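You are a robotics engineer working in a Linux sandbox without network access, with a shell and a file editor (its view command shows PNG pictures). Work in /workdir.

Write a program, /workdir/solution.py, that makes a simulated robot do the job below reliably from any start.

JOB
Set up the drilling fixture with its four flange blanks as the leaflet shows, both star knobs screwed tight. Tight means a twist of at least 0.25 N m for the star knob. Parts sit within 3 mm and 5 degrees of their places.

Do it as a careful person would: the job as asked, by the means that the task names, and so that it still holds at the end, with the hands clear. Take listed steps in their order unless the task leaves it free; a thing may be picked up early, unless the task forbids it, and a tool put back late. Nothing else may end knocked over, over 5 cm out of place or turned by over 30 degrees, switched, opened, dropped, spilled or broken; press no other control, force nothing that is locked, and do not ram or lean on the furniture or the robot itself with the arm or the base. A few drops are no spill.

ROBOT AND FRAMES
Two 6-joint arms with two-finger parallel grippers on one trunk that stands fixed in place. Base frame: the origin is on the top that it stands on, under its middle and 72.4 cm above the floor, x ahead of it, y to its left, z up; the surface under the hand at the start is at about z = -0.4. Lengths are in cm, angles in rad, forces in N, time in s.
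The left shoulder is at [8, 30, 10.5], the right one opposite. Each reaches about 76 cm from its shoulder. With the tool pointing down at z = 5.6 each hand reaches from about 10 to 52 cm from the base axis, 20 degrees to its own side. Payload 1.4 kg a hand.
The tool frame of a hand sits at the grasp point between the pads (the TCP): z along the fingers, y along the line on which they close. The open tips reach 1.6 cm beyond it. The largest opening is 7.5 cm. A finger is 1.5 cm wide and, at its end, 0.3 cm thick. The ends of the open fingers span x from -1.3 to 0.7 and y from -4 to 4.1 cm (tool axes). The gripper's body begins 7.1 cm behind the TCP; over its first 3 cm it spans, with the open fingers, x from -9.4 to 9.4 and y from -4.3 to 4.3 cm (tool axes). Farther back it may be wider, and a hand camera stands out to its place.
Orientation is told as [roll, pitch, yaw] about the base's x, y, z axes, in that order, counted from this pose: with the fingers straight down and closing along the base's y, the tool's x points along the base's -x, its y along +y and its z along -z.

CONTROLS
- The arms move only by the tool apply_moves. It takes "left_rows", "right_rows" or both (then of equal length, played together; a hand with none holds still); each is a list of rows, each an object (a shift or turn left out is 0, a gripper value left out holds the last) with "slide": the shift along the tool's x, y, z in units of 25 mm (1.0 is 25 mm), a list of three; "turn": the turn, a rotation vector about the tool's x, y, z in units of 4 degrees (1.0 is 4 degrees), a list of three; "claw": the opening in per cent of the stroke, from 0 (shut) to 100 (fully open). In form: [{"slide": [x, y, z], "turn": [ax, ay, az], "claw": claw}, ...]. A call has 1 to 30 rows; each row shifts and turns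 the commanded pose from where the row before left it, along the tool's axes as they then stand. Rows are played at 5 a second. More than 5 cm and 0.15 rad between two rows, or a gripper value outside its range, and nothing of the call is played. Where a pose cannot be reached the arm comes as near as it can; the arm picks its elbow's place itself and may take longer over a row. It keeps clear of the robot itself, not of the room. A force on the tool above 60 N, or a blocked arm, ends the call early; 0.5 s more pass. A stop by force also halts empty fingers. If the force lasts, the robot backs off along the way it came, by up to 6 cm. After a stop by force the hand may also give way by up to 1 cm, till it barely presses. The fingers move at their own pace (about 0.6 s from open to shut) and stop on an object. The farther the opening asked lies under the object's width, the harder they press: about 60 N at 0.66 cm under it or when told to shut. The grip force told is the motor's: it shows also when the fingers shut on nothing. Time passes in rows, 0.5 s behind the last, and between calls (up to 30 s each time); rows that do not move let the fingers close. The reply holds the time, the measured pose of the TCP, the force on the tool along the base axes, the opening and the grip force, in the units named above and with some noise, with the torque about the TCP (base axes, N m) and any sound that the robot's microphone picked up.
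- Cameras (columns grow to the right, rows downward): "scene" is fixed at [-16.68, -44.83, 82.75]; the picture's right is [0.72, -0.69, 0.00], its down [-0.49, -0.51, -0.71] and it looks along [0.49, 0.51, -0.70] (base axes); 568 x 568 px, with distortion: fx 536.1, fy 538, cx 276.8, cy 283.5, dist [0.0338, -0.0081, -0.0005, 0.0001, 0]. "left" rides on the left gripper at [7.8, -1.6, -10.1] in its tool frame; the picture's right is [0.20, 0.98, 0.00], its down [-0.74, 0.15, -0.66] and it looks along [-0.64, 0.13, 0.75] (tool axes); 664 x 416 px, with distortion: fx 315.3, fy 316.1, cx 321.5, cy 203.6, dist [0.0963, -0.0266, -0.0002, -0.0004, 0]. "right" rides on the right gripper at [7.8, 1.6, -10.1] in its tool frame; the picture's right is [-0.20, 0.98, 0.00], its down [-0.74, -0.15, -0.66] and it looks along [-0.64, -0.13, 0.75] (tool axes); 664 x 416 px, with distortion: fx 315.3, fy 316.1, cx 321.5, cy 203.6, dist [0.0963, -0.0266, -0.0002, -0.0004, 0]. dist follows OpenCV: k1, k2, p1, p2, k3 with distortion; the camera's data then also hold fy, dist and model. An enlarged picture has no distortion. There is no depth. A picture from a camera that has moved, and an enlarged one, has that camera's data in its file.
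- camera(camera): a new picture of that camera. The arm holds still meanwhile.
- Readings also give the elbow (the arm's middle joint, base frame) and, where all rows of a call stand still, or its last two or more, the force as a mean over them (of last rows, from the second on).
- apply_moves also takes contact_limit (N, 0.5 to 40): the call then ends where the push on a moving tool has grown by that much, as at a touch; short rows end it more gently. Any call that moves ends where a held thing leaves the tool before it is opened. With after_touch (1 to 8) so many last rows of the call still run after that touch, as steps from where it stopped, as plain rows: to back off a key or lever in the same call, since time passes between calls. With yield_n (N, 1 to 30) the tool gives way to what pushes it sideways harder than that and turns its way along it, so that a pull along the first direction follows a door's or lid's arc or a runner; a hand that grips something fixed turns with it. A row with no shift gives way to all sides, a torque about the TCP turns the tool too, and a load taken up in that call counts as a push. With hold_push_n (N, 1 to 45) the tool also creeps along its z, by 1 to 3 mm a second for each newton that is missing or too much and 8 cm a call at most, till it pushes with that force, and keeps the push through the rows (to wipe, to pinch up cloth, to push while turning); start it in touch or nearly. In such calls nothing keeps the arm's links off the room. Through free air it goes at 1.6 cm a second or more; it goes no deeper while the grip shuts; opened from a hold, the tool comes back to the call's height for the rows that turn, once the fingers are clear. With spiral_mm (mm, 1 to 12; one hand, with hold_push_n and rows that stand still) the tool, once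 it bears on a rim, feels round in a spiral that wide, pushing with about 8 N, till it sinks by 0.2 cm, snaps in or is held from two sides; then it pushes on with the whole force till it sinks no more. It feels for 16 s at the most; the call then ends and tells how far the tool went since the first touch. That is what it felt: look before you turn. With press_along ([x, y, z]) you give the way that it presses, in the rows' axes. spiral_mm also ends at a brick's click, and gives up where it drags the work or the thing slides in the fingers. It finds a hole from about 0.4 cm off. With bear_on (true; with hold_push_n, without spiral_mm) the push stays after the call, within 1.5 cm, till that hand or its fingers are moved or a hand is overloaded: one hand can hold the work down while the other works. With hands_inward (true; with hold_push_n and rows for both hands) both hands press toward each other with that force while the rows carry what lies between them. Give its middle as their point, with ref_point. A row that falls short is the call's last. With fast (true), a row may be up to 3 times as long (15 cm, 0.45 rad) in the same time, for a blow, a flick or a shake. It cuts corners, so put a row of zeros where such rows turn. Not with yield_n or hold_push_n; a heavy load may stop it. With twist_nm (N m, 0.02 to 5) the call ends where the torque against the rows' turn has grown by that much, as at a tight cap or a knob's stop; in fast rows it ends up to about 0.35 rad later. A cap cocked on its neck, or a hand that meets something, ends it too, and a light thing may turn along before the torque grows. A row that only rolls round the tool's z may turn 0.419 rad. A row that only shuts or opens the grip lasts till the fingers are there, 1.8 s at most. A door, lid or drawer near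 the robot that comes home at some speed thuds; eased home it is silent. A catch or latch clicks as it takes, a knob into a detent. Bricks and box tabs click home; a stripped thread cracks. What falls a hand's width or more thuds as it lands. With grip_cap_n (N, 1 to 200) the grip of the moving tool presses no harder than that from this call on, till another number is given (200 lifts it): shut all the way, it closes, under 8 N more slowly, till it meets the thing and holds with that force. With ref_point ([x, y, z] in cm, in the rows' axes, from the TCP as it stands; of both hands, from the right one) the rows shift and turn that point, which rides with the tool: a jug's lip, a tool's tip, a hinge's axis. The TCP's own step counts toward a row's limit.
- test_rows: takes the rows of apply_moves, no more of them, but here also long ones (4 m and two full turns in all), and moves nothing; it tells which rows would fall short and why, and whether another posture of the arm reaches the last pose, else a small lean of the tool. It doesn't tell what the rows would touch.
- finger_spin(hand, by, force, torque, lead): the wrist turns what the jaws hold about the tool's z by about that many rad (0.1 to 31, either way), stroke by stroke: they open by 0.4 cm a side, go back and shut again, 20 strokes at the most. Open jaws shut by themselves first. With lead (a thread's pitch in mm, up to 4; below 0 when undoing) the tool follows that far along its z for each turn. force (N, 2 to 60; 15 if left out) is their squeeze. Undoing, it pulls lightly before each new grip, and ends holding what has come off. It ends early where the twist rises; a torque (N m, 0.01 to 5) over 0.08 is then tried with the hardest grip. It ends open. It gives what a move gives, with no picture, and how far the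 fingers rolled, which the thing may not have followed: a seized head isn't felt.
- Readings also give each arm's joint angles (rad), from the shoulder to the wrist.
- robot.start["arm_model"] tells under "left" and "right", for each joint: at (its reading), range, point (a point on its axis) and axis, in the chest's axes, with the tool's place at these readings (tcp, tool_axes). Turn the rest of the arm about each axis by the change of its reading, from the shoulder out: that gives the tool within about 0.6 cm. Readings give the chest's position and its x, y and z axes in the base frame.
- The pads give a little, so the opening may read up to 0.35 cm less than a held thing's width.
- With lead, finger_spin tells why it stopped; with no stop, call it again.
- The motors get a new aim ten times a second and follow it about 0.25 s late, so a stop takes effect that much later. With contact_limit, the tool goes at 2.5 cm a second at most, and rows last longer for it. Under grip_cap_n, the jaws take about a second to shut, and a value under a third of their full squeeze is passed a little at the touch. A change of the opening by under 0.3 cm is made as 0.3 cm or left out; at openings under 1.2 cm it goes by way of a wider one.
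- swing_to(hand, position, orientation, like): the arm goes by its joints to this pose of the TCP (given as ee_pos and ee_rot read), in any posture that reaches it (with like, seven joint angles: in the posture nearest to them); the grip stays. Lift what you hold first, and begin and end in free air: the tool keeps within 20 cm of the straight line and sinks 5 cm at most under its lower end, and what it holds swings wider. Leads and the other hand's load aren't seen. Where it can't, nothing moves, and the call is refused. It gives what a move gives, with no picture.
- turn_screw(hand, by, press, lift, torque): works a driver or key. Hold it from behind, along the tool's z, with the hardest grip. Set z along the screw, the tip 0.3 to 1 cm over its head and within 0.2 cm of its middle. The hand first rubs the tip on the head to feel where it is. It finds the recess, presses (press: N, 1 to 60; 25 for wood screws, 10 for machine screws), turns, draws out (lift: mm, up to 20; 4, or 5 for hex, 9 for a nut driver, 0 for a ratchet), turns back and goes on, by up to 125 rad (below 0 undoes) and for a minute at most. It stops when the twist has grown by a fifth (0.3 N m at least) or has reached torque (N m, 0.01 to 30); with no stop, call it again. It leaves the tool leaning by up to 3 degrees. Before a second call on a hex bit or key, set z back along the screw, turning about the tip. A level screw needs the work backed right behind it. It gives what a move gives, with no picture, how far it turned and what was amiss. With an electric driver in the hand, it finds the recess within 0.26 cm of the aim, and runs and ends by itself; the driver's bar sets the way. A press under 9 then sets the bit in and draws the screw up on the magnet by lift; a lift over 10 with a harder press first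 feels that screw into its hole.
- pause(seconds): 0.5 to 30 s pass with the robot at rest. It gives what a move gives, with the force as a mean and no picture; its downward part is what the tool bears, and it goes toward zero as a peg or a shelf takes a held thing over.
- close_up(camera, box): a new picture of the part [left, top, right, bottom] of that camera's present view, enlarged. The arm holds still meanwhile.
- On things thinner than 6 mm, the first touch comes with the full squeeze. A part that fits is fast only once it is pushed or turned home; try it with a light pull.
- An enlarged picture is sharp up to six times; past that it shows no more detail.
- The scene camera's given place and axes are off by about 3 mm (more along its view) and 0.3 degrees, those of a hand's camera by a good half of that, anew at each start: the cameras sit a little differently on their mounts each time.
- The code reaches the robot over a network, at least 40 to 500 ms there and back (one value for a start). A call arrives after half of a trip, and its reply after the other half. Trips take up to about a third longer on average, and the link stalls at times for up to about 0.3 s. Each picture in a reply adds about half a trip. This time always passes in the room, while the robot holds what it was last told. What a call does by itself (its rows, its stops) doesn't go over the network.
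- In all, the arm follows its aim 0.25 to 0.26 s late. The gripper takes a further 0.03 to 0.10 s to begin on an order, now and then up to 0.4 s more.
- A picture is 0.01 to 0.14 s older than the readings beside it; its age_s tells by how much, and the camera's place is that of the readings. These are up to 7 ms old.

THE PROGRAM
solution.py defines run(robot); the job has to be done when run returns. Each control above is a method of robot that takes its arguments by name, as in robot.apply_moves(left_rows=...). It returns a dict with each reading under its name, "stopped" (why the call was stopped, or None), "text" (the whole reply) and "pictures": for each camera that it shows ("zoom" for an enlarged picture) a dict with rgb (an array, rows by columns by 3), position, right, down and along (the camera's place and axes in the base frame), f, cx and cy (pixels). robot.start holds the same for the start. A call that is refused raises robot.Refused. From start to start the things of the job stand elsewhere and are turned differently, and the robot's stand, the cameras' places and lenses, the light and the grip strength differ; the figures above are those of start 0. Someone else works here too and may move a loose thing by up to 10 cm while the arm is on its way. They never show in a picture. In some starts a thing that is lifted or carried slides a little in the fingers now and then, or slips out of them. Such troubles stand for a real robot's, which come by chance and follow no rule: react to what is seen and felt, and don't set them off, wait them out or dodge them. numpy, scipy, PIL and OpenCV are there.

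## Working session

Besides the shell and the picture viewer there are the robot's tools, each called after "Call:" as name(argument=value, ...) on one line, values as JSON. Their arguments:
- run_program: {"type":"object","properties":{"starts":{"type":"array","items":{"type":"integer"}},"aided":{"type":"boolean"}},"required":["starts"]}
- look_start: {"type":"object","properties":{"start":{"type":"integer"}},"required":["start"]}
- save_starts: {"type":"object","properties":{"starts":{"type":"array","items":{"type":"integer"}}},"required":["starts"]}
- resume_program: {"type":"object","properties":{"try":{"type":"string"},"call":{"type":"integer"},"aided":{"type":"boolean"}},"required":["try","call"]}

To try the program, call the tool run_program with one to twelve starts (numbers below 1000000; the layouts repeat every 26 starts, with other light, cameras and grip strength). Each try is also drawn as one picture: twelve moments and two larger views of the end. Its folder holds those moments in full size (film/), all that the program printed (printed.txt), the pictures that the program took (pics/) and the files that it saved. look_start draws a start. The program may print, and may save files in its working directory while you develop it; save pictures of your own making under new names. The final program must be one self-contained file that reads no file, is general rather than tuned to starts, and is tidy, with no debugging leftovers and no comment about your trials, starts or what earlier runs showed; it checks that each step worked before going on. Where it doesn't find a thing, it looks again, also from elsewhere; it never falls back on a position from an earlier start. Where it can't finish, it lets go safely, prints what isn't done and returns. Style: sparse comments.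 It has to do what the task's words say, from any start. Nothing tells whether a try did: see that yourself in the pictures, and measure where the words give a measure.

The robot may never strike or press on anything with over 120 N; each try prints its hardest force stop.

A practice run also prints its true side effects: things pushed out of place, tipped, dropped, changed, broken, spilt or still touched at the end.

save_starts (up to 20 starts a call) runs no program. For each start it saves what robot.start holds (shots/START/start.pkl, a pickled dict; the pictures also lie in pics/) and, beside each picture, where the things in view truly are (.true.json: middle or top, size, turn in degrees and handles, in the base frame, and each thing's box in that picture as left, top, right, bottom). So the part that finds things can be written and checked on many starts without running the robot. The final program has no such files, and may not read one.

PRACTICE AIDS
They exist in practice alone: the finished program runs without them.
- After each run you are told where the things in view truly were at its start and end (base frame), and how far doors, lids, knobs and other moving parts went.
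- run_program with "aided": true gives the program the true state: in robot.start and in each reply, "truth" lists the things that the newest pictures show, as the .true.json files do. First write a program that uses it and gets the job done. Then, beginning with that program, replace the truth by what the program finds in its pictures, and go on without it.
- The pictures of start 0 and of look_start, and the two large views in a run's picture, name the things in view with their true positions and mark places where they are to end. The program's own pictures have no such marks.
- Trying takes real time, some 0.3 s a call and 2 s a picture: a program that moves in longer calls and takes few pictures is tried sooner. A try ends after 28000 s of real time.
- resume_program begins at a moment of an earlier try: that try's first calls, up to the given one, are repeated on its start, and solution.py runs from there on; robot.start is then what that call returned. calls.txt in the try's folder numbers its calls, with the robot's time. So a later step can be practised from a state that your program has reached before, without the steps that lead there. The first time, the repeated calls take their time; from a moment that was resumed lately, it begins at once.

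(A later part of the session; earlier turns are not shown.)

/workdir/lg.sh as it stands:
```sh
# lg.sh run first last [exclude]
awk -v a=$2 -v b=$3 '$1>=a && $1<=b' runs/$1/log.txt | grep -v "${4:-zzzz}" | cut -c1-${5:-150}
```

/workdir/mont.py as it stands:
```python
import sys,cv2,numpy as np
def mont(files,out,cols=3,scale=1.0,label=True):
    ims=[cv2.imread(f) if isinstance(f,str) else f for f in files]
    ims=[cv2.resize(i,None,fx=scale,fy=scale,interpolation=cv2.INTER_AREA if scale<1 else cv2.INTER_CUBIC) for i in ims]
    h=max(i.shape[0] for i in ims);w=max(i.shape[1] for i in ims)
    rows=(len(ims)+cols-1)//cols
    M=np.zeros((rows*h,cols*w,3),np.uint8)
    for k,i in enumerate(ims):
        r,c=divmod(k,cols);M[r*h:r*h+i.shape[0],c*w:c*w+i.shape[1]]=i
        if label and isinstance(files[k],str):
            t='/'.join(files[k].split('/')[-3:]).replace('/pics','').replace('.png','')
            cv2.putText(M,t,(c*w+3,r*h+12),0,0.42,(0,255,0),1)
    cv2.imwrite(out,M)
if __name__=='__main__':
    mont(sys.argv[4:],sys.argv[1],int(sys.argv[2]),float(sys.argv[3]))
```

```bash
cd /workdir && cat src/80_plan.py src/85_handle.py
```

```text
# ---------------------------------------------------------------- planning

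# Width between the fingers, lowest height on the part that they may reach, greatest lean, price.
GRIPS = {'pin': [(3.1, 1.52, 140, 0), (1.54, 2.5, 30, 8)], 'ball': [(2.2, 1.6, 110, 0)], 'puck': [(2.6, 2.2, 140, 0)],
         'spring': [(1.8, 1.5, 110, 0)], 'flange': [(3.2, 1.15, 45, 0), (5.2, 0.15, 140, 4)],
         'clamp': [(2.6, 0.7, 45, 0), (2.6, 1.25, 30, 4)], 'washer': [(2.5, 0.1, 110, 0)], 'knob': [(3.85, 1.05, 140, 0)]}
LAYING_TILTS = {'pin': (0, 51), 'ball': (0, 96), 'puck': (0, 90), 'spring': (0, 90), 'flange': (0, 90, 132),
                'clamp': (0,), 'washer': (0,), 'knob': (0, 48, 90)}
TIP_CORNERS = np.array([(0.57, 0, 1.6), (-0.57, 0, 1.6)])
NEVER, RELAY_PRICE = 1e4, 10


def spun(pose, count):
    return pose @ frame(R=about(2, 2 * PI * np.arange(count) / count))


def upright(pose):
    return frame(pose[:3, 3], turn_onto(pose[:3, 2], EZ) @ pose[:3, :3])


@functools.lru_cache(None)
def holds(kind, awkward=False):
    """The ways to hold a part: its poses in the tool's frame, the widths and the prices.

    Awkward holds, canted or off the middle, serve where a part is too near or too far for the others.
    """
    found = []
    cants = np.arange(-0.5, 0.51, 0.125) if awkward else [0]
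    offsets = (-4.5, -2.5, 0, 2.5, 4.5) if awkward and kind == 'clamp' else [0]
    for (width, floor, most, price), lean, cant, offset in itertools.product(
            GRIPS[kind][:1] if awkward else GRIPS[kind], np.arange(-135, 136, 7.5), cants, offsets):
        if abs(lean) <= (53 if awkward else most):
            R = about(1, PI + lean * DEG)
            pad = np.array([0.2 * np.sin(lean * DEG) - 0.15, 0, 1.15])
            pivot = pad + (0.55 - max(0.4, ((pad - TIP_CORNERS) @ R[:, 2]).max())) * R[:, 2]
            pose = frame(pivot, R @ about(0, cant)) @ frame([offset, 0, -floor - 0.55])
            found.append((pose, width, price + min(abs(lean - 4) / 28, 1.8) ** 2 + 25 * abs(cant) ** 0.7 + 1.5 * abs(offset)))
    return tuple(np.array(column) for column in zip(*found))


class Site:
    """A pose in which a part lies or is to lie; the hand comes down on it from 'rise' above."""

    def __init__(self, kind, pose, thing=None):
        self.kind, self.pose, self.thing = kind, pose, thing
        self.rise = apply(pose, SOLIDS[kind].hull)[:, 2].max() - self.centre()[2] + 2.0

    def centre(self):
        return apply(self.pose, SOLIDS[self.kind].middle)

    def poses(self):
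        """The poses that are as good as this one by the part's symmetry."""
        if self.kind == 'clamp' or self.kind == 'knob' and self.thing:
            return spun(self.pose, 2 if self.kind == 'clamp' else 8)
        axis = self.pose[:3, 2]
        level = unit(np.cross(EZ, axis) + 1e-6 * np.cross(axis, EX))
        return spun(frame(self.pose[:3, 3], np.array([np.cross(level, axis), level, axis]).T), 24)


def way_out(tools):
    """The steepest direction in which open fingers can leave what lies between them."""
    return unit(EZ - tools[..., :3, 1] * tools[..., 2:3, 1])


def crowding(spheres, blocks):
    """For each set of spheres, a price for how near it comes to the blocks."""
    low, high = spheres[..., :3].min((0, 1)), spheres[..., :3].max((0, 1))
    price = np.zeros(len(spheres))
    for block in blocks:
        centre, extent = block.pose[:3, 3], abs(block.pose[:3, :3]) @ block.half[[0, -2, -1]]
        if (centre + extent + 4 > low).all() and (centre - extent - 4 < high).all():
            near = (abs(spheres[..., :3] - centre) < extent + spheres[..., 3:] + 1.2).all(-1)
            gaps = np.full(near.shape, 1.2)
            gaps[near] = block.distance(spheres[near][:, :3]) - spheres[near][:, 3]
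            gap = np.minimum(gaps.min(1), 1.2)
            price += 1.5 * (1.2 - gap) ** 2 + 150 * np.maximum(-gap, 0) + NEVER * (gap < -0.4)
    return price


def wary_hand(opening):
    """The hand with a margin that grows away from the fingertips."""
    spheres = hand_beads(opening)
    spheres[:, 3] += 0.045 * norm(spheres[:, [0, 2]] - [0, 1.6], axis=1)
    return spheres


def price_approach(arm, tools, widths, rise, blocks):
    """For each tool pose, the price of coming straight down onto it."""
    path = shifted(tools[:, None], np.array([0, 0.3, 0.6, 1])[:, None] * rise * way_out(tools)[:, None])
    joints, room = arm.solve(path)
    room = (room + [0, 0.005, 0.01, 0.02]).min(1)
    price = (np.maximum(0.25 - room, 0) / 0.11) ** 2 + 600 * np.maximum(0.06 - room, 0) + NEVER * (room < 0.015)
    price += 0.15 * (joints[:, 0, 4:] ** 2).sum(1)
    sight = beads(*np.outer([0.25, 0.8], arm.calibration.mount[:3, 3] - EZ) + EZ, 0.7, 6)
    for width in set(widths):
        some = np.flatnonzero((price < NEVER) & (widths == width))
        if len(some):
            price[some] += crowding(placed(path[some], wary_hand(width + 1.0)).reshape(len(some), -1, 4), blocks)
            some = some[price[some] < NEVER]
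        if len(some):
            price[some] += np.minimum(crowding(placed(path[some], sight).reshape(len(some), -1, 4), blocks), 2.5)
            gap = arm.body_clearance(joints[some][:, [0, 2, 3]], hand_beads(width + 1.0), blocks).min(1)
            price[some] += 3 * np.maximum(2.3 - gap, 0) ** 3 + NEVER * (gap < 0.1)
    for failed in arm.failures:
        price += 10 * np.exp(-(norm(tools[:, :3, 3] - failed[:3, 3], axis=1) / 3) ** 2 -
                             norm(tools[:, :3, :3] - failed[:3, :3], axis=(1, 2)) ** 2 / 0.4)
    return price


def price_site(arm, site, hold_poses, widths):
    """For each way to hold the part, the least price of the site and the tool pose that has it."""
    tools = site.poses()[None] @ inverse(hold_poses)[:, None]
    prices = np.full(tools.shape[:2], NEVER)
    sensible = (tools[..., 2, 2] < -0.35) & (abs(tools[..., 2, 1]) < 0.73)
    blocks = arm.room.blocks(without=[site.thing])
    prices[sensible] = price_approach(arm, tools[sensible], np.broadcast_to(widths[:, None], prices.shape)[sensible],
                                      site.rise, blocks) + 20 * tools[sensible][:, 2, 1] ** 2
    return prices.min(1), tools[np.arange(len(tools)), prices.argmin(1)]


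def cheapest(*moves):
    return min(moves, key=lambda move: move.price)


class Planner:
    """Finds the cheapest ways to carry parts between sites in the room as it is now."""

    def __init__(self, rig, awkward=False):
        self.rig, self.room, self.awkward = rig, rig.room, awkward
        self.priced = functools.lru_cache(None)(lambda arm, site: price_site(arm, site, *holds(site.kind, awkward)[:2]))

    def carry(self, source, target):
        poses, widths, prices = holds(source.kind, self.awkward)
        best = SimpleNamespace(price=NEVER)
        for arm in self.rig.arms:
            taking, tools = self.priced(arm, source)
            some = np.argsort(prices + taking)[:min(50, (taking < 100).sum())]
            if len(some):
                total = (prices + taking)[some] + price_site(arm, target, poses[some], widths[some])[0]
                k = some[total.argmin()]
                if total.min() < best.price:
                    best = SimpleNamespace(price=total.min(), arm=arm, source=source, target=target,
                                           hold=poses[k], width=widths[k], tool=tools[k])
        return best

    def free_sites(self, kind, tilts, count):
        """Poses on the bare table between the arms' bases and the furniture."""
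        room, rng, solid = self.room, self.rig.random, SOLIDS[kind]
        corners = np.array([arm.true.base for arm in self.rig.arms] + [*apply(room.plate, [(-32, 4, 0), (32, 4, 0)])])
        spots = rng.dirichlet([0.8] * 4, 20 * count) @ corners * [1, 1, 0] + (room.level + 0.5) * EZ
        gaps = clearance(np.c_[spots, np.full(len(spots), solid.reach)][:, None], room.blocks()[1:], 5.0)
        reach = cdist(spots[:, :2], corners[:2, :2])
        merits = gaps + rng.uniform(0, 3, len(gaps)) - 0.4 * np.maximum(18 - reach.min(1), 0)
        merits -= (np.arange(len(gaps)) % 3 > 0) * 0.3 * np.maximum(reach.max(1) - 46, 0)
        sites = []
        for spot_, tilt in zip(spots[np.argsort(-merits)[:count]], itertools.cycle(tilts)):
            R = about(2, rng.uniform(0, 2 * PI)) @ about(0, tilt * DEG)
            sites.append(Site(kind, frame(spot_ - R @ solid.middle * [1, 1, 0] - (solid.hull @ R[2]).min() * EZ, R)))
        return sites

    def relay(self, source, seats, then):
        """The move to a place on the table from which the part is easier to fit."""
        tilt = angle_between(source.pose[:3, 2], EZ) / DEG
        tilts = [t for t in LAYING_TILTS[source.kind] if tilt - 105 < t < tilt + 20 or t == 51]
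        best = SimpleNamespace(price=NEVER)
        for site in self.free_sites(source.kind, tilts, 24 * len(tilts)):
            move = self.carry(source, site)
            if move.price < best.price - 2:
                onward = min(then.carry(seat, site).price for seat in seats)
                hope = 60 - 20 * site.pose[2, 2] + 0.2 * norm(site.centre() - seats[0].centre())
                move.price += min(onward, hope) + 4 * (site.kind == 'pin' and site.pose[2, 2] > 0.9)
                best = cheapest(best, move)
        best.price += RELAY_PRICE
        return best


# ---------------------------------------------------------------- handling the parts

GRIP_FORCE = 30
STAND_OFF = 0.6


class Seat(Site):
    """A part's place on the fixture. It slides there by 'depth' from where it engages, the last 'slack' by itself."""

    def __init__(self, plate, kind, at, height, depth, slack):
        super().__init__(kind, plate @ frame([*at, height], about(2, PI / 2)))
        self.depth, self.slack, self.rise = depth, slack, depth + 1.5

    def holds(self, thing):
        off = difference(self.pose, resting(thing) if self.kind in ('washer', 'spring') else thing.pose)
        return (thing.kind == self.kind and norm(off[:2]) < 0.3 and abs(off[2]) < 0.25 + self.slack / 2 and
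                abs(thing.pose[2, 2]) > 0.99)


def nearest(poses, to):
    return poses[np.einsum('kij,ij->k', poses[:, :3, :3], to[:3, :3]).argmax()]


def resting(thing):
    """The part's pose, freed of a tilt that is only the fit's scatter."""
    pose = thing.pose
    if thing.kind in ('washer', 'spring') and pose[2, 2] < -0.3:
        pose = pose @ frame(2 * thing.solid.middle, about(0, PI))
    return swayed(thing.solid, pose, np.r_[0, 0, 0, rotvec(turn_onto(pose[:3, 2], EZ))]) if pose[2, 2] > 0.955 else pose


def spot(survey, arm, thing):
    """Looks at a loose part from close by and brings its pose up to date."""
    room, centre = arm.room, thing.centre()
    view = room.bare(arm.look(centre, thing.solid.reach + 3.5))
    found = refit(view.facing(centre, 1.5 * thing.solid.reach, 24), thing, room.near(thing))
    if found.score < 0.62:
        found = max(found, identify(room, view, centre, [thing.kind], 2.2) or found, key=lambda t: t.merit)
    if found.score < 0.42 or found.shown < 0.25:
        survey.forget(thing)
        survey.doubt(centre, 10)
        survey.note(arm.look())
        raise Trouble('the %s is not where it was' % thing.kind)
    moved = norm(found.centre() - centre) + 5 * angle_between(resting(found)[:3, 2], resting(thing)[:3, 2])
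    thing.pose, thing.eye, thing.quality, thing.weight = found.pose, found.eye, found.quality, max(thing.weight, 0.6)
    return moved


def pick(survey, move):
    arm, thing, out = move.arm, move.source.thing, way_out(move.tool)
    rise, blocks = move.source.rise * out, arm.room.blocks(without=[thing])
    opening = min((min(move.width + extra, arm.STROKE) for extra in (1.0, 1.4, 2.0)),
                  key=lambda o: crowding(placed(move.tool[None], wary_hand(o)), blocks)[0] - o -
                  9 * min(arm.body_clearance(arm.joints_for(move.tool), hand_beads(o), []), 2.5))
    arm.rig.use(arm)
    arm.travel(arm.joints_for(shifted(move.tool, rise)), opening)
    if spot(survey, arm, thing) > 1.2:
        raise Trouble('the %s lies otherwise than planned for' % thing.kind)
    tool = nearest(Site(thing.kind, resting(thing), thing).poses() @ inverse(move.hold), move.tool)
    arm.glide([shifted(tool, 0.9 * rise), shifted(tool, 0.9 * out)])
    try:
        if spot(survey, arm, thing) > 1.0:
            raise Trouble('the %s has moved' % thing.kind)
        tool = nearest(Site(thing.kind, resting(thing), thing).poses() @ inverse(move.hold), tool)
        arm.settle(tool, 0.12)
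        arm.grip(0, grip_cap_n=GRIP_FORCE)
        if abs(arm.opening + 0.1 - move.width) > 0.45:
            arm.grip(opening)
            raise Trouble('the fingers missed the %s' % thing.kind)
        arm.held = Thing(thing.kind, inverse(arm.pose()) @ tool @ move.hold)
        arm.held.pose[1, 3], arm.held.width, arm.held.score = move.hold[1, 3], move.width, 0.6
        survey.forget(thing)
    finally:
        arm.glide([shifted(tool, rise)], free=False)
    measure_held(arm)


def measure_held(arm):
    """Finds out how the part sits between the fingers; returns how far it has slid."""
    held = arm.held
    if not arm.holds_on():
        raise Trouble('the %s has slipped out' % held.kind)
    view = arm.look(apply(arm.pose(), held.centre()), 1.3 * held.solid.reach + 1.3)
    view.pose = arm.calibration.mount
    near = view.facing(held.centre(), held.solid.reach + 1.3, 40)
    covers = [Thing(t.kind, inverse(arm.pose()) @ t.pose, t.solid) for t in arm.room.furniture if t.kind == 'stud']
    square = swayed(held.solid, held.pose, np.r_[0, 0, 0, rotvec(turn_onto(held.pose[:3, 2], held.pose[:3, 2] * [1, 0, 1]))])
    likely = [held.pose] + [square] * (abs(held.pose[1, 2]) > 0.08).item()
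    if held.kind == 'knob':
        likely += [held.pose @ frame(R=about(2, turn)) for turn in (-0.26, 0.26)]
    others = [frame([x, 0, 1.2 + z], about(1, turn)) @ shifted(square, -1.2 * EZ)
              for x, z, turn in itertools.product((0, -0.4, 0.4), (0, 0.4, -0.4, 0.8), (0, -0.25, 0.25))]
    fits = []
    for starts in (likely, others):
        fits += [refit(near, Thing(held.kind, pose), covers, (0.3, 0.05, 0.3, 0.03, 0.12, 0.05), 0.25, 1.0) for pose in starts]
        best = max(fits, key=lambda found: found.score + 0.03 * (found is fits[0]))
        if best.score > max(0.75 * held.score, 0.38):
            break
    if best.score < 0.3:
        raise Trouble('the %s does not show between the fingers' % held.kind)
    slid_ = norm(best.centre() - held.centre()) + 4 * angle_between(best.pose[:3, 2], held.pose[:3, 2])
    held.pose, held.score = best.pose, best.score
    return slid_


def bring(arm, site):
    """Carries the held part to above a site; returns the tool's pose for setting it down there."""
    for _ in range(3):
        (price,), (tool,) = price_site(arm, site, arm.held.pose[None], np.array([arm.opening]))
        if price >= NEVER:
            raise Trouble('the %s cannot be set down as it is held' % site.kind)
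        arm.travel(arm.joints_for(shifted(tool, site.rise * EZ)))
        if measure_held(arm) < 0.4:
            break
    return nearest(site.poses() @ inverse(arm.held.pose), tool)


def let_go(arm, rise):
    thing = Thing(arm.held.kind, arm.pose() @ arm.held.pose)
    arm.grip(min(arm.opening + 1.2, arm.STROKE))
    arm.held = None
    arm.glide([shifted(arm.pose(), rise * way_out(arm.pose()))], free=False)
    return thing


def put_down(survey, arm, site):
    tool = bring(arm, site)
    arm.glide([shifted(tool, 0.7 * EZ)], free=False)
    arm.glide([shifted(tool, -0.2 * EZ)], step=0.2, free=False)
    thing = let_go(arm, site.rise)
    thing.quality, thing.eye = survey.SETTLED / 2, arm.pose()[:3, 3]
    survey.add(thing)
    spot(survey, arm, thing)


def misfit(arm, seat, above):
    """Shift and turn, in the base's axes, from the held part to a pose above its seat."""
    part = arm.pose() @ arm.held.pose
    R = nearest(seat.poses(), part)[:3, :3] if seat.kind == 'clamp' else upright(part)[:3, :3]
    return np.r_[seat.pose[:3, 3] + above * EZ - part[:3, 3], rotvec(R @ part[:3, :3].T)]


def tool_over(arm, seat, above):
    part, off = arm.pose() @ arm.held.pose, misfit(arm, seat, above)
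    return frame(part[:3, 3] + off[:3], rot(off[3:]) @ part[:3, :3]) @ inverse(arm.held.pose)


def line_up(arm, seat):
    """Sets the joints so that lowering the shoulder alone takes the part into its seat's mouth.

    Joints move in jerks, so the last errors are left to those with the shortest levers.
    """
    mouth = {'washer': 0.035, 'knob': 0.04, 'clamp': 0.045}.get(seat.kind, 0.06)
    allowed = np.array([mouth, mouth, 1, 0.02, 0.02, 0.02 if seat.kind == 'clamp' else 1])
    for attempt in range(12):
        off = misfit(arm, seat, seat.depth)
        J = arm.true.jacobian(arm.q + arm.error(arm.q, arm.heading), (arm.pose() @ arm.held.pose)[:3, 3])
        swept = (np.eye(6) - np.outer(J[:, 1] / J[2, 1], np.eye(6)[2])) / (allowed * (1 + attempt / 8))[:, None]
        if norm(swept @ off) < 1.2 and off[2] < -0.1:
            return
        step = np.zeros(6)
        for joints in ([5], [3, 5], [4, 5], [3, 4, 5], [0, 3, 4, 5], [2, 3, 4, 5], [0, 2, 3, 4, 5]):
            A = swept @ J[:, joints]
            x = np.linalg.solve(A.T @ A + np.eye(len(joints)) / 0.15 ** 2, A.T @ swept @ off)
            if norm(swept @ off - A @ x) < 0.8 and abs(x).max() < 0.06:
                break
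        step[joints] = x
        gap = J[2] @ step - off[2]
        if not 0.25 < gap < 1.0:
            step[1] = (STAND_OFF - gap) / J[2, 1]
        arm.move([arm.q + step])
        arm.sight_plate(arm.look(), learn=False)


def lower_shoulder(arm, by):
    tip = (arm.pose() @ arm.held.pose)[:3, 3]
    step = -by / arm.true.jacobian(arm.q, tip)[2, 1] * np.eye(6)[1]
    arm.play(arm.led(np.linspace(arm.q, arm.q + step, 3 + int(abs(by) / 0.25))[1:]))


def engage(arm, seat):
    """Brings the held part into the mouth of its seat."""
    if not arm.sight_plate(arm.look()):
        raise Trouble('the plate does not show')
    for attempt in range(7):
        arm.glide([tool_over(arm, seat, seat.depth + STAND_OFF)])
        arm.sight_plate(arm.look(), learn=False)
        measure_held(arm)
        arm.held.pose = shifted(arm.held.pose, 0.13 * (attempt > 1) * arm.held.pose[:3, :3] @ about(2, 2.5 * attempt)[0])
        line_up(arm, seat)
        for push in (0.5, 0.9):
            lower_shoulder(arm, push - misfit(arm, seat, seat.depth)[2])
            if misfit(arm, seat, seat.depth)[2] > 0.3:
                return
        arm.glide([shifted(arm.pose(), 0.9 * EZ)], free=False)
    raise Trouble('the %s does not find its seat' % seat.kind)


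def push_home(arm, seat):
    """Slides the engaged part down, rocking it where it sticks."""
    track = tool_over(arm, seat, 0)

    def tool_at(height):
        return shifted(track, (seat.pose[2, 3] + height - (track @ arm.held.pose)[2, 3]) * EZ)

    if seat.depth > 1.5:
        arm.glide([tool_at(1.0)], step=0.4, free=False)
    for push, rocking in ((0.1, 0), (0.6, 0), (0.8, 0.03), (1.4, 0.06)):
        if rocking:
            goal = tool_at(-misfit(arm, seat, 0)[2] - push)
            ways = [rocking * about(2, a)[0] for a in np.arange(0, 4 * PI, 1.0)]
            arm.glide([frame(goal[:3, 3] + 4 * way, rot(way) @ goal[:3, :3]) for way in ways], step=0.3, free=False)
        arm.glide([tool_at(seat.slack - push)], step=0.2, free=False)
        arm.sight_plate(arm.look(), learn=False)
        measure_held(arm)
        off = misfit(arm, seat, 0)
        if norm(off[:2]) > 0.5:
            break
        if -off[2] < 0.15 + 1.5 * seat.slack:
            return
        if seat.kind == 'clamp':
            track = tool_over(arm, seat, 0)
    raise Trouble('the %s does not go home' % seat.kind)


def inspect(arm, thing):
    """What the hand camera shows of a part on the fixture."""
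    arm.sight_plate(arm.look(), learn=False)
    near = arm.look(thing.centre(), thing.solid.reach + 1.5).facing(thing.centre(), thing.solid.reach + 1, 30)
    starts = [thing.pose]
    if thing.kind == 'knob':
        starts = [thing.pose @ frame(z * EZ, about(2, turn)) for z in (0, 0.4, -0.4) for turn in (0, -0.26, 0.26)]
    return max((refit(near, Thing(thing.kind, pose), arm.room.near(thing), (0.1, 0.1, 0.3, 0.03, 0.03, 0.15), 0.25)
                for pose in starts), key=lambda found: found.score)


def fit(survey, arm, seat):
    tool = bring(arm, seat)
    try:
        engage(arm, seat)
        push_home(arm, seat)
    except Trouble:
        arm.failures.append(tool)
        arm.glide([shifted(arm.pose(), max(tool[2, 3] + seat.rise - arm.pose()[2, 3], 0) * EZ)], free=False)
        raise
    let_go(arm, max(seat.rise, 3))
    found = inspect(arm, Thing(seat.kind, seat.pose))
    if found.score < 0.3 or not seat.holds(found):
        survey.doubt(seat.centre(), 8)
        survey.note(arm.look())
        raise Trouble('the %s does not sit right' % seat.kind)
    arm.room.fitted.append(Thing(seat.kind, seat.pose))
```

```bash
cd /workdir && cat src/87_knob.py src/90_job.py src/95_run.py exp/full.py exp/dbg.py exp/state.py; cat dev.py | head -70
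```

```text
# ---------------------------------------------------------------- the star knobs

PITCH, LOBE = 0.15, PI / 4
THREAD_START, KNOB_DOWN = 6.15, 5.3
SNUG, TIGHT = 0.3, 0.48


def best_stroke(arm, knob):
    """The hold and the stroke, of one to four lobes, that suit the arm best for turning the knob."""
    poses, _, prices = holds('knob')
    some, starts = np.flatnonzero(poses[:, 2, 2] < -0.6), spun(knob.pose, 24)
    tools = (starts[None] @ inverse(poses[some])[:, None]).reshape(-1, 4, 4)
    each = price_approach(arm, tools, np.full(len(tools), Turner.OPEN - 1), Turner.RISE, arm.room.blocks(without=[knob]))
    worst = np.maximum.accumulate([np.roll(each.reshape(-1, 24), k, axis=1) for k in range(13)])[3::3, :, ::3]
    total = worst + prices[some, None] / 2 + 16 / np.arange(1, 5)[:, None, None]
    lobes, hold, start = np.unravel_index(total.argmin(), total.shape)
    return SimpleNamespace(price=total.min(), arm=arm, hold=poses[some[hold]], start=starts[3 * start], angle=(lobes + 1) * LOBE)


class Turner:
    """Screws down a knob that sits on its stud, stroke by stroke."""
    OPEN, RISE = 5.4, 2.5

    def __init__(self, rig, knob):
        self.rig, self.knob, self.arm, self.stroke = rig, knob, None, None

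    def gap(self):
        return self.knob.pose[2, 3] - self.rig.room.plate[2, 3] - KNOB_DOWN

    def reach(self):
        """Looks how high the knob is and how its lobes stand, and puts the open fingers round it."""
        for _ in range(3):
            self.stroke = cheapest(*(best_stroke(arm, self.knob) for arm in ([self.arm] if self.arm else self.rig.arms)))
            if self.stroke.price >= NEVER:
                raise Trouble('no hand can turn the knob')
            arm = self.arm = self.stroke.arm
            self.rig.use(arm)
            arm.travel(arm.joints_for(shifted(self.tools(0.0), self.RISE * EZ)), self.OPEN)
            found = inspect(arm, self.knob)
            seen = inverse(self.stroke.start) @ found.pose
            if found.score < 0.35 or norm(seen[:2, 3]) > 0.4:
                raise Trouble('the knob does not show on its stud')
            turn = wrap(np.arctan2(seen[1, 0], seen[0, 0]), LOBE)
            self.knob.pose = self.stroke.start = self.stroke.start @ frame(seen[2, 3] * EZ, about(2, turn))
            if abs(turn) < 0.1:
                break
        arm.settle(self.tools(0.0), 0.15)

    def knob_poses(self, angles):
        return self.stroke.start @ frame(-np.multiply.outer(angles, EZ) * PITCH / (2 * PI), about(2, -angles))

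    def tools(self, angles):
        return self.knob_poses(angles) @ inverse(self.stroke.hold)

    def swing(self, first, last, press=0.0, **options):
        tools = shifted(self.tools(np.linspace(first, last, int(abs(last - first) / 0.125) + 2)[1:]), -press * EZ)
        stopped = self.arm.play(self.arm.led([self.arm.joints_for(tool) for tool in tools]), still=2, **options)
        if stopped and 'torque' not in stopped:
            raise Trouble('the hand was held up at the knob (%s)' % stopped)
        return stopped

    def run_down(self, press):
        """Gives the knob some turns; returns whether it has begun to bear."""
        for _ in range(int(np.clip(self.gap() + 0.2, 0.25, 0.5) / PITCH * 2 * PI / self.stroke.angle) + 1):
            self.arm.grip(0, grip_cap_n=GRIP_FORCE)
            if self.swing(0, self.stroke.angle, press, twist_nm=SNUG):
                return True
            self.arm.grip(self.OPEN)
            self.knob.pose = self.stroke.start = shifted(self.stroke.start, -self.stroke.angle * PITCH / (2 * PI) * EZ)
            self.swing(self.stroke.angle, 0)
        return False

    def twist(self):
        """The torque on the hand about the stud, the joints' friction included."""
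        return (self.arm.torque + np.cross(self.arm.pose()[:3, 3] - self.knob.pose[:3, 3], self.arm.force) / 100)[2]

    def pull_tight(self):
        """Turns on in small steps; returns the twist that the knob bears beyond what the empty hand feels."""
        angles = np.linspace(0, LOBE, 16)
        idle = []
        for first, last in zip(angles[:3], angles[1:]):
            self.swing(first, last)
            idle.append(self.twist())
        self.swing(angles[3], 0)
        self.arm.grip(0, grip_cap_n=200)
        felt = [0]
        for first, last in zip(angles, angles[1:]):
            self.swing(first, last)
            felt.append(self.twist() - np.median(idle))
            if min(felt[-2:]) > TIGHT or felt[-1] > 1.5 * TIGHT:
                return felt[-1]
        return min(felt[-2:])

    def withdraw(self):
        if self.arm:
            self.arm.grip(self.OPEN)
            self.arm.glide([shifted(self.arm.pose(), max(self.tools(0.0)[2, 3] + self.RISE - self.arm.pose()[2, 3], 0) * EZ)], free=False)

    def tighten(self):
        bears, press, last_gap = False, 0.2, np.inf
        for _ in range(12):
            try:
                self.reach()
                if bears and self.gap() < 0.2:
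                    twist = self.pull_tight()
                    if twist > TIGHT:
                        return twist
                else:
                    press = 0.2 if self.gap() < last_gap - 0.15 else min(press + 0.3, 1.1)
                    last_gap = self.gap()
                    bears = self.run_down(press)
            except Trouble as trouble:
                print('Trying again:', trouble)
                if self.arm:
                    self.arm.failures.append(self.arm.pose())
            finally:
                with contextlib.suppress(Trouble):
                    self.withdraw()
        raise Trouble('a knob does not come tight')


# ---------------------------------------------------------------- the job

# The leaflet's steps: part, places, height above the plate, and the seat's depth and slack.
STEPS = [('pin', PIN_HOLES, -1.4, 1.4, 0), ('ball', [BALL_HOLE], -1.4, 1.4, 0), ('puck', [PUCK_HOLE], -1.4, 1.4, 0),
         ('spring', STUDS, 0, STUD_HEIGHT, 0.45), ('flange', PIN_HOLES, 1.0, 1.3, 0.05),
         ('clamp', STUDS, 2.6, STUD_HEIGHT - 3.2, 0.05), ('washer', STUDS, 4.5, STUD_HEIGHT - 4.5, 0.35),
         ('knob', STUDS, THREAD_START, STUD_HEIGHT - THREAD_START, 0.1)]


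def site_of(room, thing):
    pose = resting(thing)
    return Site(thing.kind, shifted(pose, max(room.level - apply(pose, thing.solid.hull)[:, 2].min(), 0) * EZ), thing)


def next_move(rig, seats):
    """The best move toward filling the seats: straight there, by way of the table, or of a part that is in the way."""
    planner, loose = Planner(rig), [site_of(rig.room, thing) for thing in rig.room.loose]
    sources = [site for site in loose if site.kind == seats[0].kind]
    if not sources:
        raise Trouble('no %s is to be found' % seats[0].kind)
    moves = [[planner.carry(source, seat) for seat in seats] for source in sources]
    pairs = zip(*linear_sum_assignment([[min(move.price, 40) for move in row] for row in moves]))
    best = min((moves[i][j] for i, j in pairs), key=lambda move: move.price + 2 * (move.price < NEVER and move.arm.parked))
    if best.price > 22:
        best = cheapest(best, *(planner.relay(source, seats, planner) for source in sources))
    if best.price > 30:
        best = cheapest(best, *(Planner(rig, awkward=True).relay(source, seats, planner) for source in sources))
    if best.price > 90:
        for site in loose:
            if 0 < min(norm(site.centre() - other.centre()) for other in sources + seats) < SOLIDS[site.kind].reach + 5:
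                move = cheapest(*(planner.carry(site, to) for to in planner.free_sites(site.kind, LAYING_TILTS[site.kind], 12)))
                move.price += 70
                best = cheapest(best, move)
    if best.price >= NEVER:
        raise Trouble('no %s can be taken to its place' % seats[0].kind)
    return best


def lay_aside(survey, arm):
    sites = Planner(arm.rig).free_sites(arm.held.kind, LAYING_TILTS[arm.held.kind], 40)
    put_down(survey, arm, min(sites, key=lambda site: price_site(
        arm, site, arm.held.pose[None], np.array([arm.opening]))[0][0] - 3 * site.pose[2, 2]))


def recover(survey, arm):
    """After a mishap: looks for a part that the hand has lost, or lays down one that it still has."""
    if arm.holds_on():
        lay_aside(survey, arm)
    elif arm.held:
        kind, arm.held, pose = arm.held.kind, None, arm.pose()
        survey.doubt(pose[:3, 3], 11)
        arm.glide([shifted(pose, max(arm.room.level + 7.5 - pose[2, 3], 0.5) * EZ)], free=False)
        arm.travel(arm.q, arm.STROKE)
        survey.note(arm.look())
        survey.complete([kind], 5)


def fill(survey, seats):
    """Fits parts to the seats of one step, and strikes those off that are done."""
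    rig = survey.rig
    for _ in range(3 * len(seats) + 8):
        try:
            for arm in rig.arms:
                recover(survey, arm)
            for seat, thing in itertools.product(list(seats), rig.room.loose):
                if seat.holds(thing) and seat in seats:
                    rig.room.fitted.append(Thing(seat.kind, seat.pose))
                    survey.forget(thing)
                    seats.remove(seat)
            if not seats:
                return
            if not any(thing.kind == seats[0].kind and thing.weight > survey.SURE for thing in rig.room.loose):
                survey.complete([seats[0].kind])
            move = next_move(rig, seats)
            move.arm.failures.append(move.tool)
            pick(survey, move)
            if move.target in seats:
                fit(survey, move.arm, move.target)
                seats.remove(move.target)
            else:
                put_down(survey, move.arm, move.target)
            move.arm.failures.pop()
        except Trouble as trouble:
            print('Trying again:', trouble)
    if seats:
        raise Trouble('a %s could not be fitted' % seats[0].kind)


def stand_clear(survey, arm):
    """Lays down what the hand still holds and takes the arm out of the way."""
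    for _ in range(3):
        with contextlib.suppress(Trouble):
            if arm.holds_on():
                lay_aside(survey, arm)
            if not arm.parked:
                arm.park()


def run(robot):
    rig, survey, tight = Rig(robot), None, 0
    try:
        survey = look_round(rig)
        for kind, places, *measures in STEPS:
            fill(survey, [Seat(rig.room.plate, kind, at, *measures) for at in places])
        for knob in [thing for thing in rig.room.fitted if thing.kind == 'knob']:
            print('A star knob is tight at %.2f N m.' % Turner(rig, knob).tighten())
            tight += 1
    except Trouble as trouble:
        left = {kind: count - sum(thing.kind == kind for thing in rig.room.fitted) for kind, count in COUNTS.items()}
        print('Stopped: %s.' % trouble)
        print('Not done:', ', '.join(['fit %d x %s' % (count, kind) for kind, count in left.items() if count] +
                                     ['tighten %d x knob' % (COUNTS['knob'] - tight)]))
    for arm in rig.arms:
        stand_clear(survey, arm)
job=run
def run(robot):
    cv2.setNumThreads(1);t0=time.time();H=SimpleNamespace(survey=None);init=Rig.__init__
    def made(rig,robot):
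        init(rig,robot);H.rig=rig;H.D=D=Dbg(rig,9000,14);D.hook()
        def looked(sv,rig):
            H.survey=sv;room=rig.room;pickle.dump(dump_state(rig,sv),open('survey.pkl','wb'));D.log('SURVEY missing',sv.missing(),'real %.0f'%(time.time()-t0))
            leaf=[t for t in room.furniture if t.kind=='leaflet'][0];v=rig.overlook(leaf.centre(),24);g=np.mgrid[29.7:0:150j,-21:21:210j]
            a=sample(v.rgb,v.project(apply(leaf.pose,np.dstack([g[1],g[0],0*g[0]]))));v=rig.overlook(room.plate[:3,3],16);g=np.mgrid[0:-2.2:20j,-12.5:12.5:210j]
            b=sample(v.rgb,v.project(apply(room.plate,np.dstack([g[1],0*g[0]-8.5,g[0]]))));cv2.imwrite('leaf.jpg',np.vstack([a,b])[...,::-1])
        D.wrap('look_round',after=looked)
        D.wrap('next_move',lambda *a:pickle.dump(dump_state(rig,H.survey,False),open('s%d.pkl'%D.n,'wb')))
    Rig.__init__=made
    try:
        job(robot);cv2.imwrite('end.jpg',H.rig.overlook(H.rig.room.plate[:3,3]+2*EZ,15).rgb[...,::-1])
    except Exception: print(traceback.format_exc())
    if H.survey: pickle.dump(dump_state(H.rig,H.survey),open('state.pkl','wb'))
    pickle.dump(H.D.fits,open('fits.pkl','wb'));pickle.dump(H.D.moves,open('moves.pkl','wb'));print('real',round(time.time()-t0),'cpu',round(time.process_time()))
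import re
class Dbg:
    """Logs calls and overlays while developing."""
    def __init__(s,rig,limit=1200,troubles=5):
        s.t0=time.time();s.limit=limit;s.tr=0;import builtins
        def pr(*a,**k):
            if k: return builtins.print(*a,**k)
            s.log('PRINT',*a);builtins.print(' '.join(map(str,a))[-400:].replace('Trying again','T').replace('; the commanded pose is now the measured one',''));s.tr+=str(a[0]).startswith('Trying')
            if s.tr>troubles: s.tr=-99;raise RuntimeError('too many troubles')
        globals()['print']=pr
        s.rig=rig;s.f=open('log.txt','w',buffering=1);s.n=0;s.time=0;s.k=0;s.truth=[];s.fits=[];os.makedirs('ov',exist_ok=True);np.set_printoptions(precision=3,suppress=True,linewidth=200)
        call=rig.call
        def spy(c,**k):
            r=call(c,**k);s.n+=1;s.time=r.get('time',s.time);s.truth=r.get('truth',s.truth)
            if 'time' in r: s.reply=r
            if time.time()-s.t0>s.limit: raise RuntimeError('time limit')
            if r.get('stopped'): s.log('STOP',r['stopped'])
            for l in r.get('text','').split('\n'):
                if c!='close_up' and l and not re.match('time|(left|right)_(ee|con|mean|torq|open|grasp|joint|elb)|chest|stopped|.* joints allow|stops so far',l): s.log('TEXT',l[:200])
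            return r
        rig.call=spy
    def log(s,*a): print(s.n,'%.0fs'%s.time,*[' '.join(str(x).replace('[',' ').replace(']',';').split()) if isinstance(x,np.ndarray) else x for x in a],file=s.f)
    def show(s,view,things,text):
        sc=240/max(view.rgb.shape[:2]) if view.rgb.shape[0]==view.rgb.shape[1] else 1
        im=cv2.resize((255*(view.rgb[...,::-1]/255.)**.7).astype(np.uint8),None,fx=sc,fy=sc,interpolation=cv2.INTER_CUBIC)
        for t,c in things:
            for u in (outline(view,t.solid,t.pose,[(o.solid,o.pose) for o in c])[1]+.5)*sc-.5: cv2.circle(im,tuple(np.round(u*16).astype(int)),10,(0,255,0),-1,cv2.LINE_AA,4)
        t='%d %s'%(s.n,text);cv2.putText(im,t,(2,11),0,.4,(0,0,0),3);cv2.putText(im,t,(2,11),0,.4,(255,255,255),1)
        cv2.imwrite('ov/%04d_%s.jpg'%(s.n,text.split()[0]),im)
    def wrap(s,name,before=None,after=None,owner=None):
        f=getattr(owner,name) if owner else globals()[name]
        def g(*a,**k):
            if before: before(*a,**k)
            r=f(*a,**k)
            if after: after(r,*a,**k)
            return r
        if owner: setattr(owner,name,g)
        else: globals()[name]=g
    def hook(s):
        L=s.log;mm=lambda e:np.r_[e[:3]*10,e[3:]/DEG].round(1)
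        def rf(r,view,thing,covers,*a,**k): s.all=getattr(s,'all',[]);s.all=s.all[:1]+s.all[1:][-40:]+[r];s.V={id(x):s.V[id(x)] for x in s.all[:-1]};s.V[id(r)]=(view,covers)
        s.wrap('refit',after=rf)
        def sh(r,tag):
            v,c=s.V[id(r)];s.show(v,[(r,c)],'%s %s %.2f %.1f'%(tag,r.kind,r.score,r.shown));s.fits.append(dict(n=s.n,tag=tag,kind=r.kind,pose=r.pose,png=cv2.imencode('.png',v.rgb)[1],free=cv2.imencode('.png',v.free)[1],f=v.f,c=v.centre,vpose=v.pose))
        def spo(sv,a,t,f=globals()['spot']):
            s.all=[];p=t.centre();room=sv.room
            try: return f(sv,a,t)
            finally:
                r=([x for x in s.all if x.pose is t.pose]+s.all[:1])[0]
                L('  spot',r.kind,'%.2f %.2f'%(r.score,r.shown),'moved',(r.centre()-p).round(2),'tilt %.0f'%(angle_between(r.pose[:3,2],EZ)/DEG),'low %.2f'%(apply(r.pose,r.solid.hull)[:,2].min()-room.level));sh(r,'spot')
        globals()['spot']=spo
        lean=lambda h:np.arctan2(-h[0,2],-h[2,2])/DEG
        def pk(sv,m): s.move=m;L('PICK',m.source.kind,m.arm.name,m.source.centre().round(1),'lean %.0f w %.1f price %.1f'%(lean(m.hold),m.width,m.price),'->',apply(inverse(s.rig.room.plate),m.target.centre()).round(1))
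        s.wrap('pick',before=pk)
        def mh0(arm): s.h0=arm.held.pose
        def mh(r,arm): s.last=[f for f in s.all if f.pose is arm.held.pose][0];L('  held %.2f %.2f'%(s.last.score,s.last.shown),'change',mm(np.r_[arm.held.pose[:3,3]-s.h0[:3,3],rotvec(arm.held.pose[:3,:3]@s.h0[:3,:3].T)]),'vs plan',(10*(arm.held.pose[:3,3]-s.move.hold[:3,3])).round(1),'open',arm.opening);sh(s.last,'held')
        s.wrap('measure_held',mh0,mh)
        s.wrap('settle',after=lambda r,a,p,t:L('  settle',mm(difference(p,a.pose()))),owner=Arm)
        def sp0(a,view,**k): s.p0=a.pose()
        def sp(r,a,view,**k):
            if not s.rig.room.unknown_height:
                L('    plate',r and '%.2f %d'%(r.score,r.count),'corr',mm(difference(s.p0,a.pose()))[:3],*(['off',mm(misfit(a,s.seat,s.seat.depth))] if a.held and getattr(s,'seat',0) else []))
                if not r or k.get('learn',True): s.show(view,[(t,s.rig.room.fitted) for t in fixture(s.rig.room.plate)],'plate')
        s.wrap('sight_plate',sp0,sp,owner=Arm)
        def en(a,seat): s.seat=seat
        s.wrap('engage',en)
        def ls(r,a,by): L('  lowered %.2f'%by,mm(misfit(a,s.seat,s.seat.depth)),'F',s.reply[a.name+'_contact_force'])
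        s.wrap('lower_shoulder',after=ls)
        s.moves=[]
        def pl0(a,path,*x,**k): s.m0=dict(n=s.n,arm=a.name,q0=a.q,c0=a.command,cmd=np.array(path),lead=a.lead.copy(),want=vars(s).pop('want',None),held=bool(a.held))
        s.wrap('play',pl0,lambda r,a,*x,**k:s.moves.append(dict(s.m0,q1=a.q)),owner=Arm)
        s.wrap('move',lambda a,path,*x:setattr(s,'want',np.array(path)),owner=Arm)
        s.sh=sh;s.mm=mm
        s.wrap('push_home',after=lambda r,a,seat:L('  SEATED',seat.kind,mm(misfit(a,seat,0)),'F',s.reply[a.name+'_contact_force']))
        def ins(r,a,seat): L('  DONE %s %.2f %.2f'%(r.kind,r.score,r.shown),mm(difference(seat.pose,r.pose)));sh(r,'done')
        s.wrap('inspect',after=ins)
        s.wrap('reach',after=lambda r,t:L('REACH',t.arm.name,'lean %.0f stroke %.0f price %.1f gap %.2f'%(lean(t.stroke.hold),t.stroke.angle/DEG,t.stroke.price,t.gap())),owner=Turner)
        s.wrap('swing',after=lambda r,t,a,b,*x,**k:b>a and L('  swing %.2f twist %.2f'%(b,t.twist()),t.arm.opening,t.arm.force,'off',mm(difference(t.tools(b),t.arm.pose()))),owner=Turner)
        s.wrap('travel',after=lambda r,a,*x:L('  travel',a.name,'lag',(1000*(a.command-a.q)).round()),owner=Arm)
import pickle, time, os, traceback
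KIND={'locating pin':'pin','flange blank':'flange','tooling ball':'ball','brass setting puck':'puck','lift spring':'spring','bridge clamp':'clamp','thick washer':'washer','star knob':'knob'}
def dump_state(rig,survey,full=True):
    room=rig.room;th=lambda t:{k:v for k,v in vars(t).items() if k not in('solid','seat')}
    return dict(start=dict(rig.robot.start) if full else None,level=room.level,origin=room.origin,plate=room.plate,furn=[(t.kind,t.pose,[b[0] for b in BOARDS].index(t.solid) if t.kind=='board' else None) for t in room.furniture],
      fitted=[th(t) for t in room.fitted],sightings=[th(t) for t in survey.sightings],unseen=survey.unseen,
      arms=[dict(cal={k:v for k,v in vars(a.calibration).items() if k not in('nominal','kinematics')},held=a.held and th(a.held),**{k:getattr(a,k) for k in('q','heading','command','lead','bias','rest','parked','opening','tracked','failures')}) for a in rig.arms])
def load_state(robot,S):
    robot.start=S['start'];rig=Rig(robot);room=rig.room
    def th(d):
        t=Thing(d['kind'],d['pose']);vars(t).update(d);return t
    room.level,room.origin,room.plate,room.unknown_height=S['level'],S['origin'],S['plate'],0
    room.furniture=[Thing(k,p,BOARDS[b][0] if k=='board' else dict(plate=PLATE,stud=STUD,leaflet=LEAFLET)[k]) for k,p,b in S['furn']]
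    room.fitted=[th(d) for d in S['fitted']]
    for a,d in zip(rig.arms,S['arms']):
        d=dict(dict(tracked=True),**d);vars(a.calibration).update(d.pop('cal'));a.true.base=a.nominal.base+a.calibration.values[:3];h=d.pop('held');a.held=h and th(h);d.pop('lead') if abs(d['lead']).max()<.1 else 0;vars(a).update(d)
    s=Survey(rig);s.sightings=[th(d) for d in S['sightings']];s.unseen=S['unseen']
    for t in s.sightings:
        if t.kind=='knob' and 'failures' not in S['arms'][0]: t.pose=t.pose@frame(R=about(2,PI/8))
    s.choose()
    return rig,s
import sys;sys.path.insert(0,'/workdir')
from lib import *
from mont import mont
import pickle,time,json,glob,os
np.set_printoptions(precision=3,suppress=True,linewidth=170)
def mkview(p): return View(p['rgb'],p['f'],(p['cx'],p['cy']),camera_pose(p))
def draw(view,items,scale=1,gamma=0.8,col=(0,255,0),text=None):
    im=cv2.resize((255*(view.rgb[...,::-1]/255.)**gamma).astype(np.uint8),None,fx=scale,fy=scale,interpolation=cv2.INTER_CUBIC)
    for it in items:
        _,uv,n=outline(view,it[0],it[1],it[2] if len(it)>2 else ())
        for u in (uv+.5)*scale-.5: cv2.circle(im,tuple(np.round(u*16).astype(int)),12,col,-1,cv2.LINE_AA,4)
    if text: 
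        for i,t in enumerate(text.split('\n')): cv2.putText(im,t,(2,11+12*i),0,.4,(0,0,0),3);cv2.putText(im,t,(2,11+12*i),0,.4,(255,255,255),1)
    return im
def rawview(S):
    K=np.array([[S['f'],0,S['cx']],[0,S['fy'],S['cy']],[0,0,1]]);K2=K.copy();K2[1,1]=K[0,0]
    return View(cv2.undistort(S['rgb'],K,np.array(S['dist']),None,K2),S['f'],(S['cx'],S['cy']),camera_pose(S))
def eepose(r,h): return frame(r[h+'_ee_pos'],Rotation.from_euler('xyz',r[h+'_ee_rot']).as_matrix()@TOOL_DOWN)
class Still:
    """Offline stand-in that crops the start pictures."""
    class Refused(Exception): pass
    def __init__(s,n): s.start=pickle.load(open(f'/workdir/shots/{n}/start.pkl','rb'))
    def close_up(s,camera,box):
        v=rawview(s.start['pictures'][camera]);l,t,r,b=map(int,box)
        return {'pictures':{'zoom':dict(rgb=v.rgb[t:b,l:r],f=v.f,cx=v.centre[0]-l,cy=v.centre[1]-t)}}
def loadview(f):
    p=json.load(open(f[:-3]+'json'));p['rgb']=cv2.imread(f)[...,::-1].copy();return mkview(p)
KIND={'locating pin':'pin','flange blank':'flange','tooling ball':'ball','brass setting puck':'puck','lift spring':'spring','bridge clamp':'clamp','thick washer':'washer','star knob':'knob'}
def logview(e): return View(cv2.imdecode(e['png'],1),e['f'],e['c'],e['pose'],cv2.imdecode(e['free'],0))
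def loadrun(d):
    log=pickle.load(open(d+'/log.pkl','rb'));I=log[0];room=Room();room.plate=I['plate'];room.level=room.plate[2,3]-PLATE_HEIGHT
    room.furniture=fixture(room.plate)+[Thing('leaflet',I['furn'][3],LEAFLET)]+[Thing('board',p,b[0]) for p,b in zip(I['furn'][4:],BOARDS)]
    return room,I,log[1:]
RUNS=[0,1,3,8,13,14,15,17,19,24]
exec(open('/workdir/exp/state.py').read())
def offline(f): return load_state(SimpleNamespace(),pickle.load(open(f,'rb')))
```

```bash
cd /workdir && ls runs | tail -8; free -g; nproc; python mont.py /tmp/a.png 4 2 runs/026_*/leaf.jpg; ./lg.sh runs/026_start13 0 500 'plate|travel|settle|lowered' 150 | head -70
```

```text
022_start0
023_start24
024_start24
025_start24
026_start13
026_start2
026_start5
026_start9
               total        used        free      shared  buff/cache   available
Mem:               3           0           3           0           0           3
Swap:              0           0           0
2awk: fatal: cannot open file `runs/runs/026_start13/log.txt' for reading: No such file or directory
```

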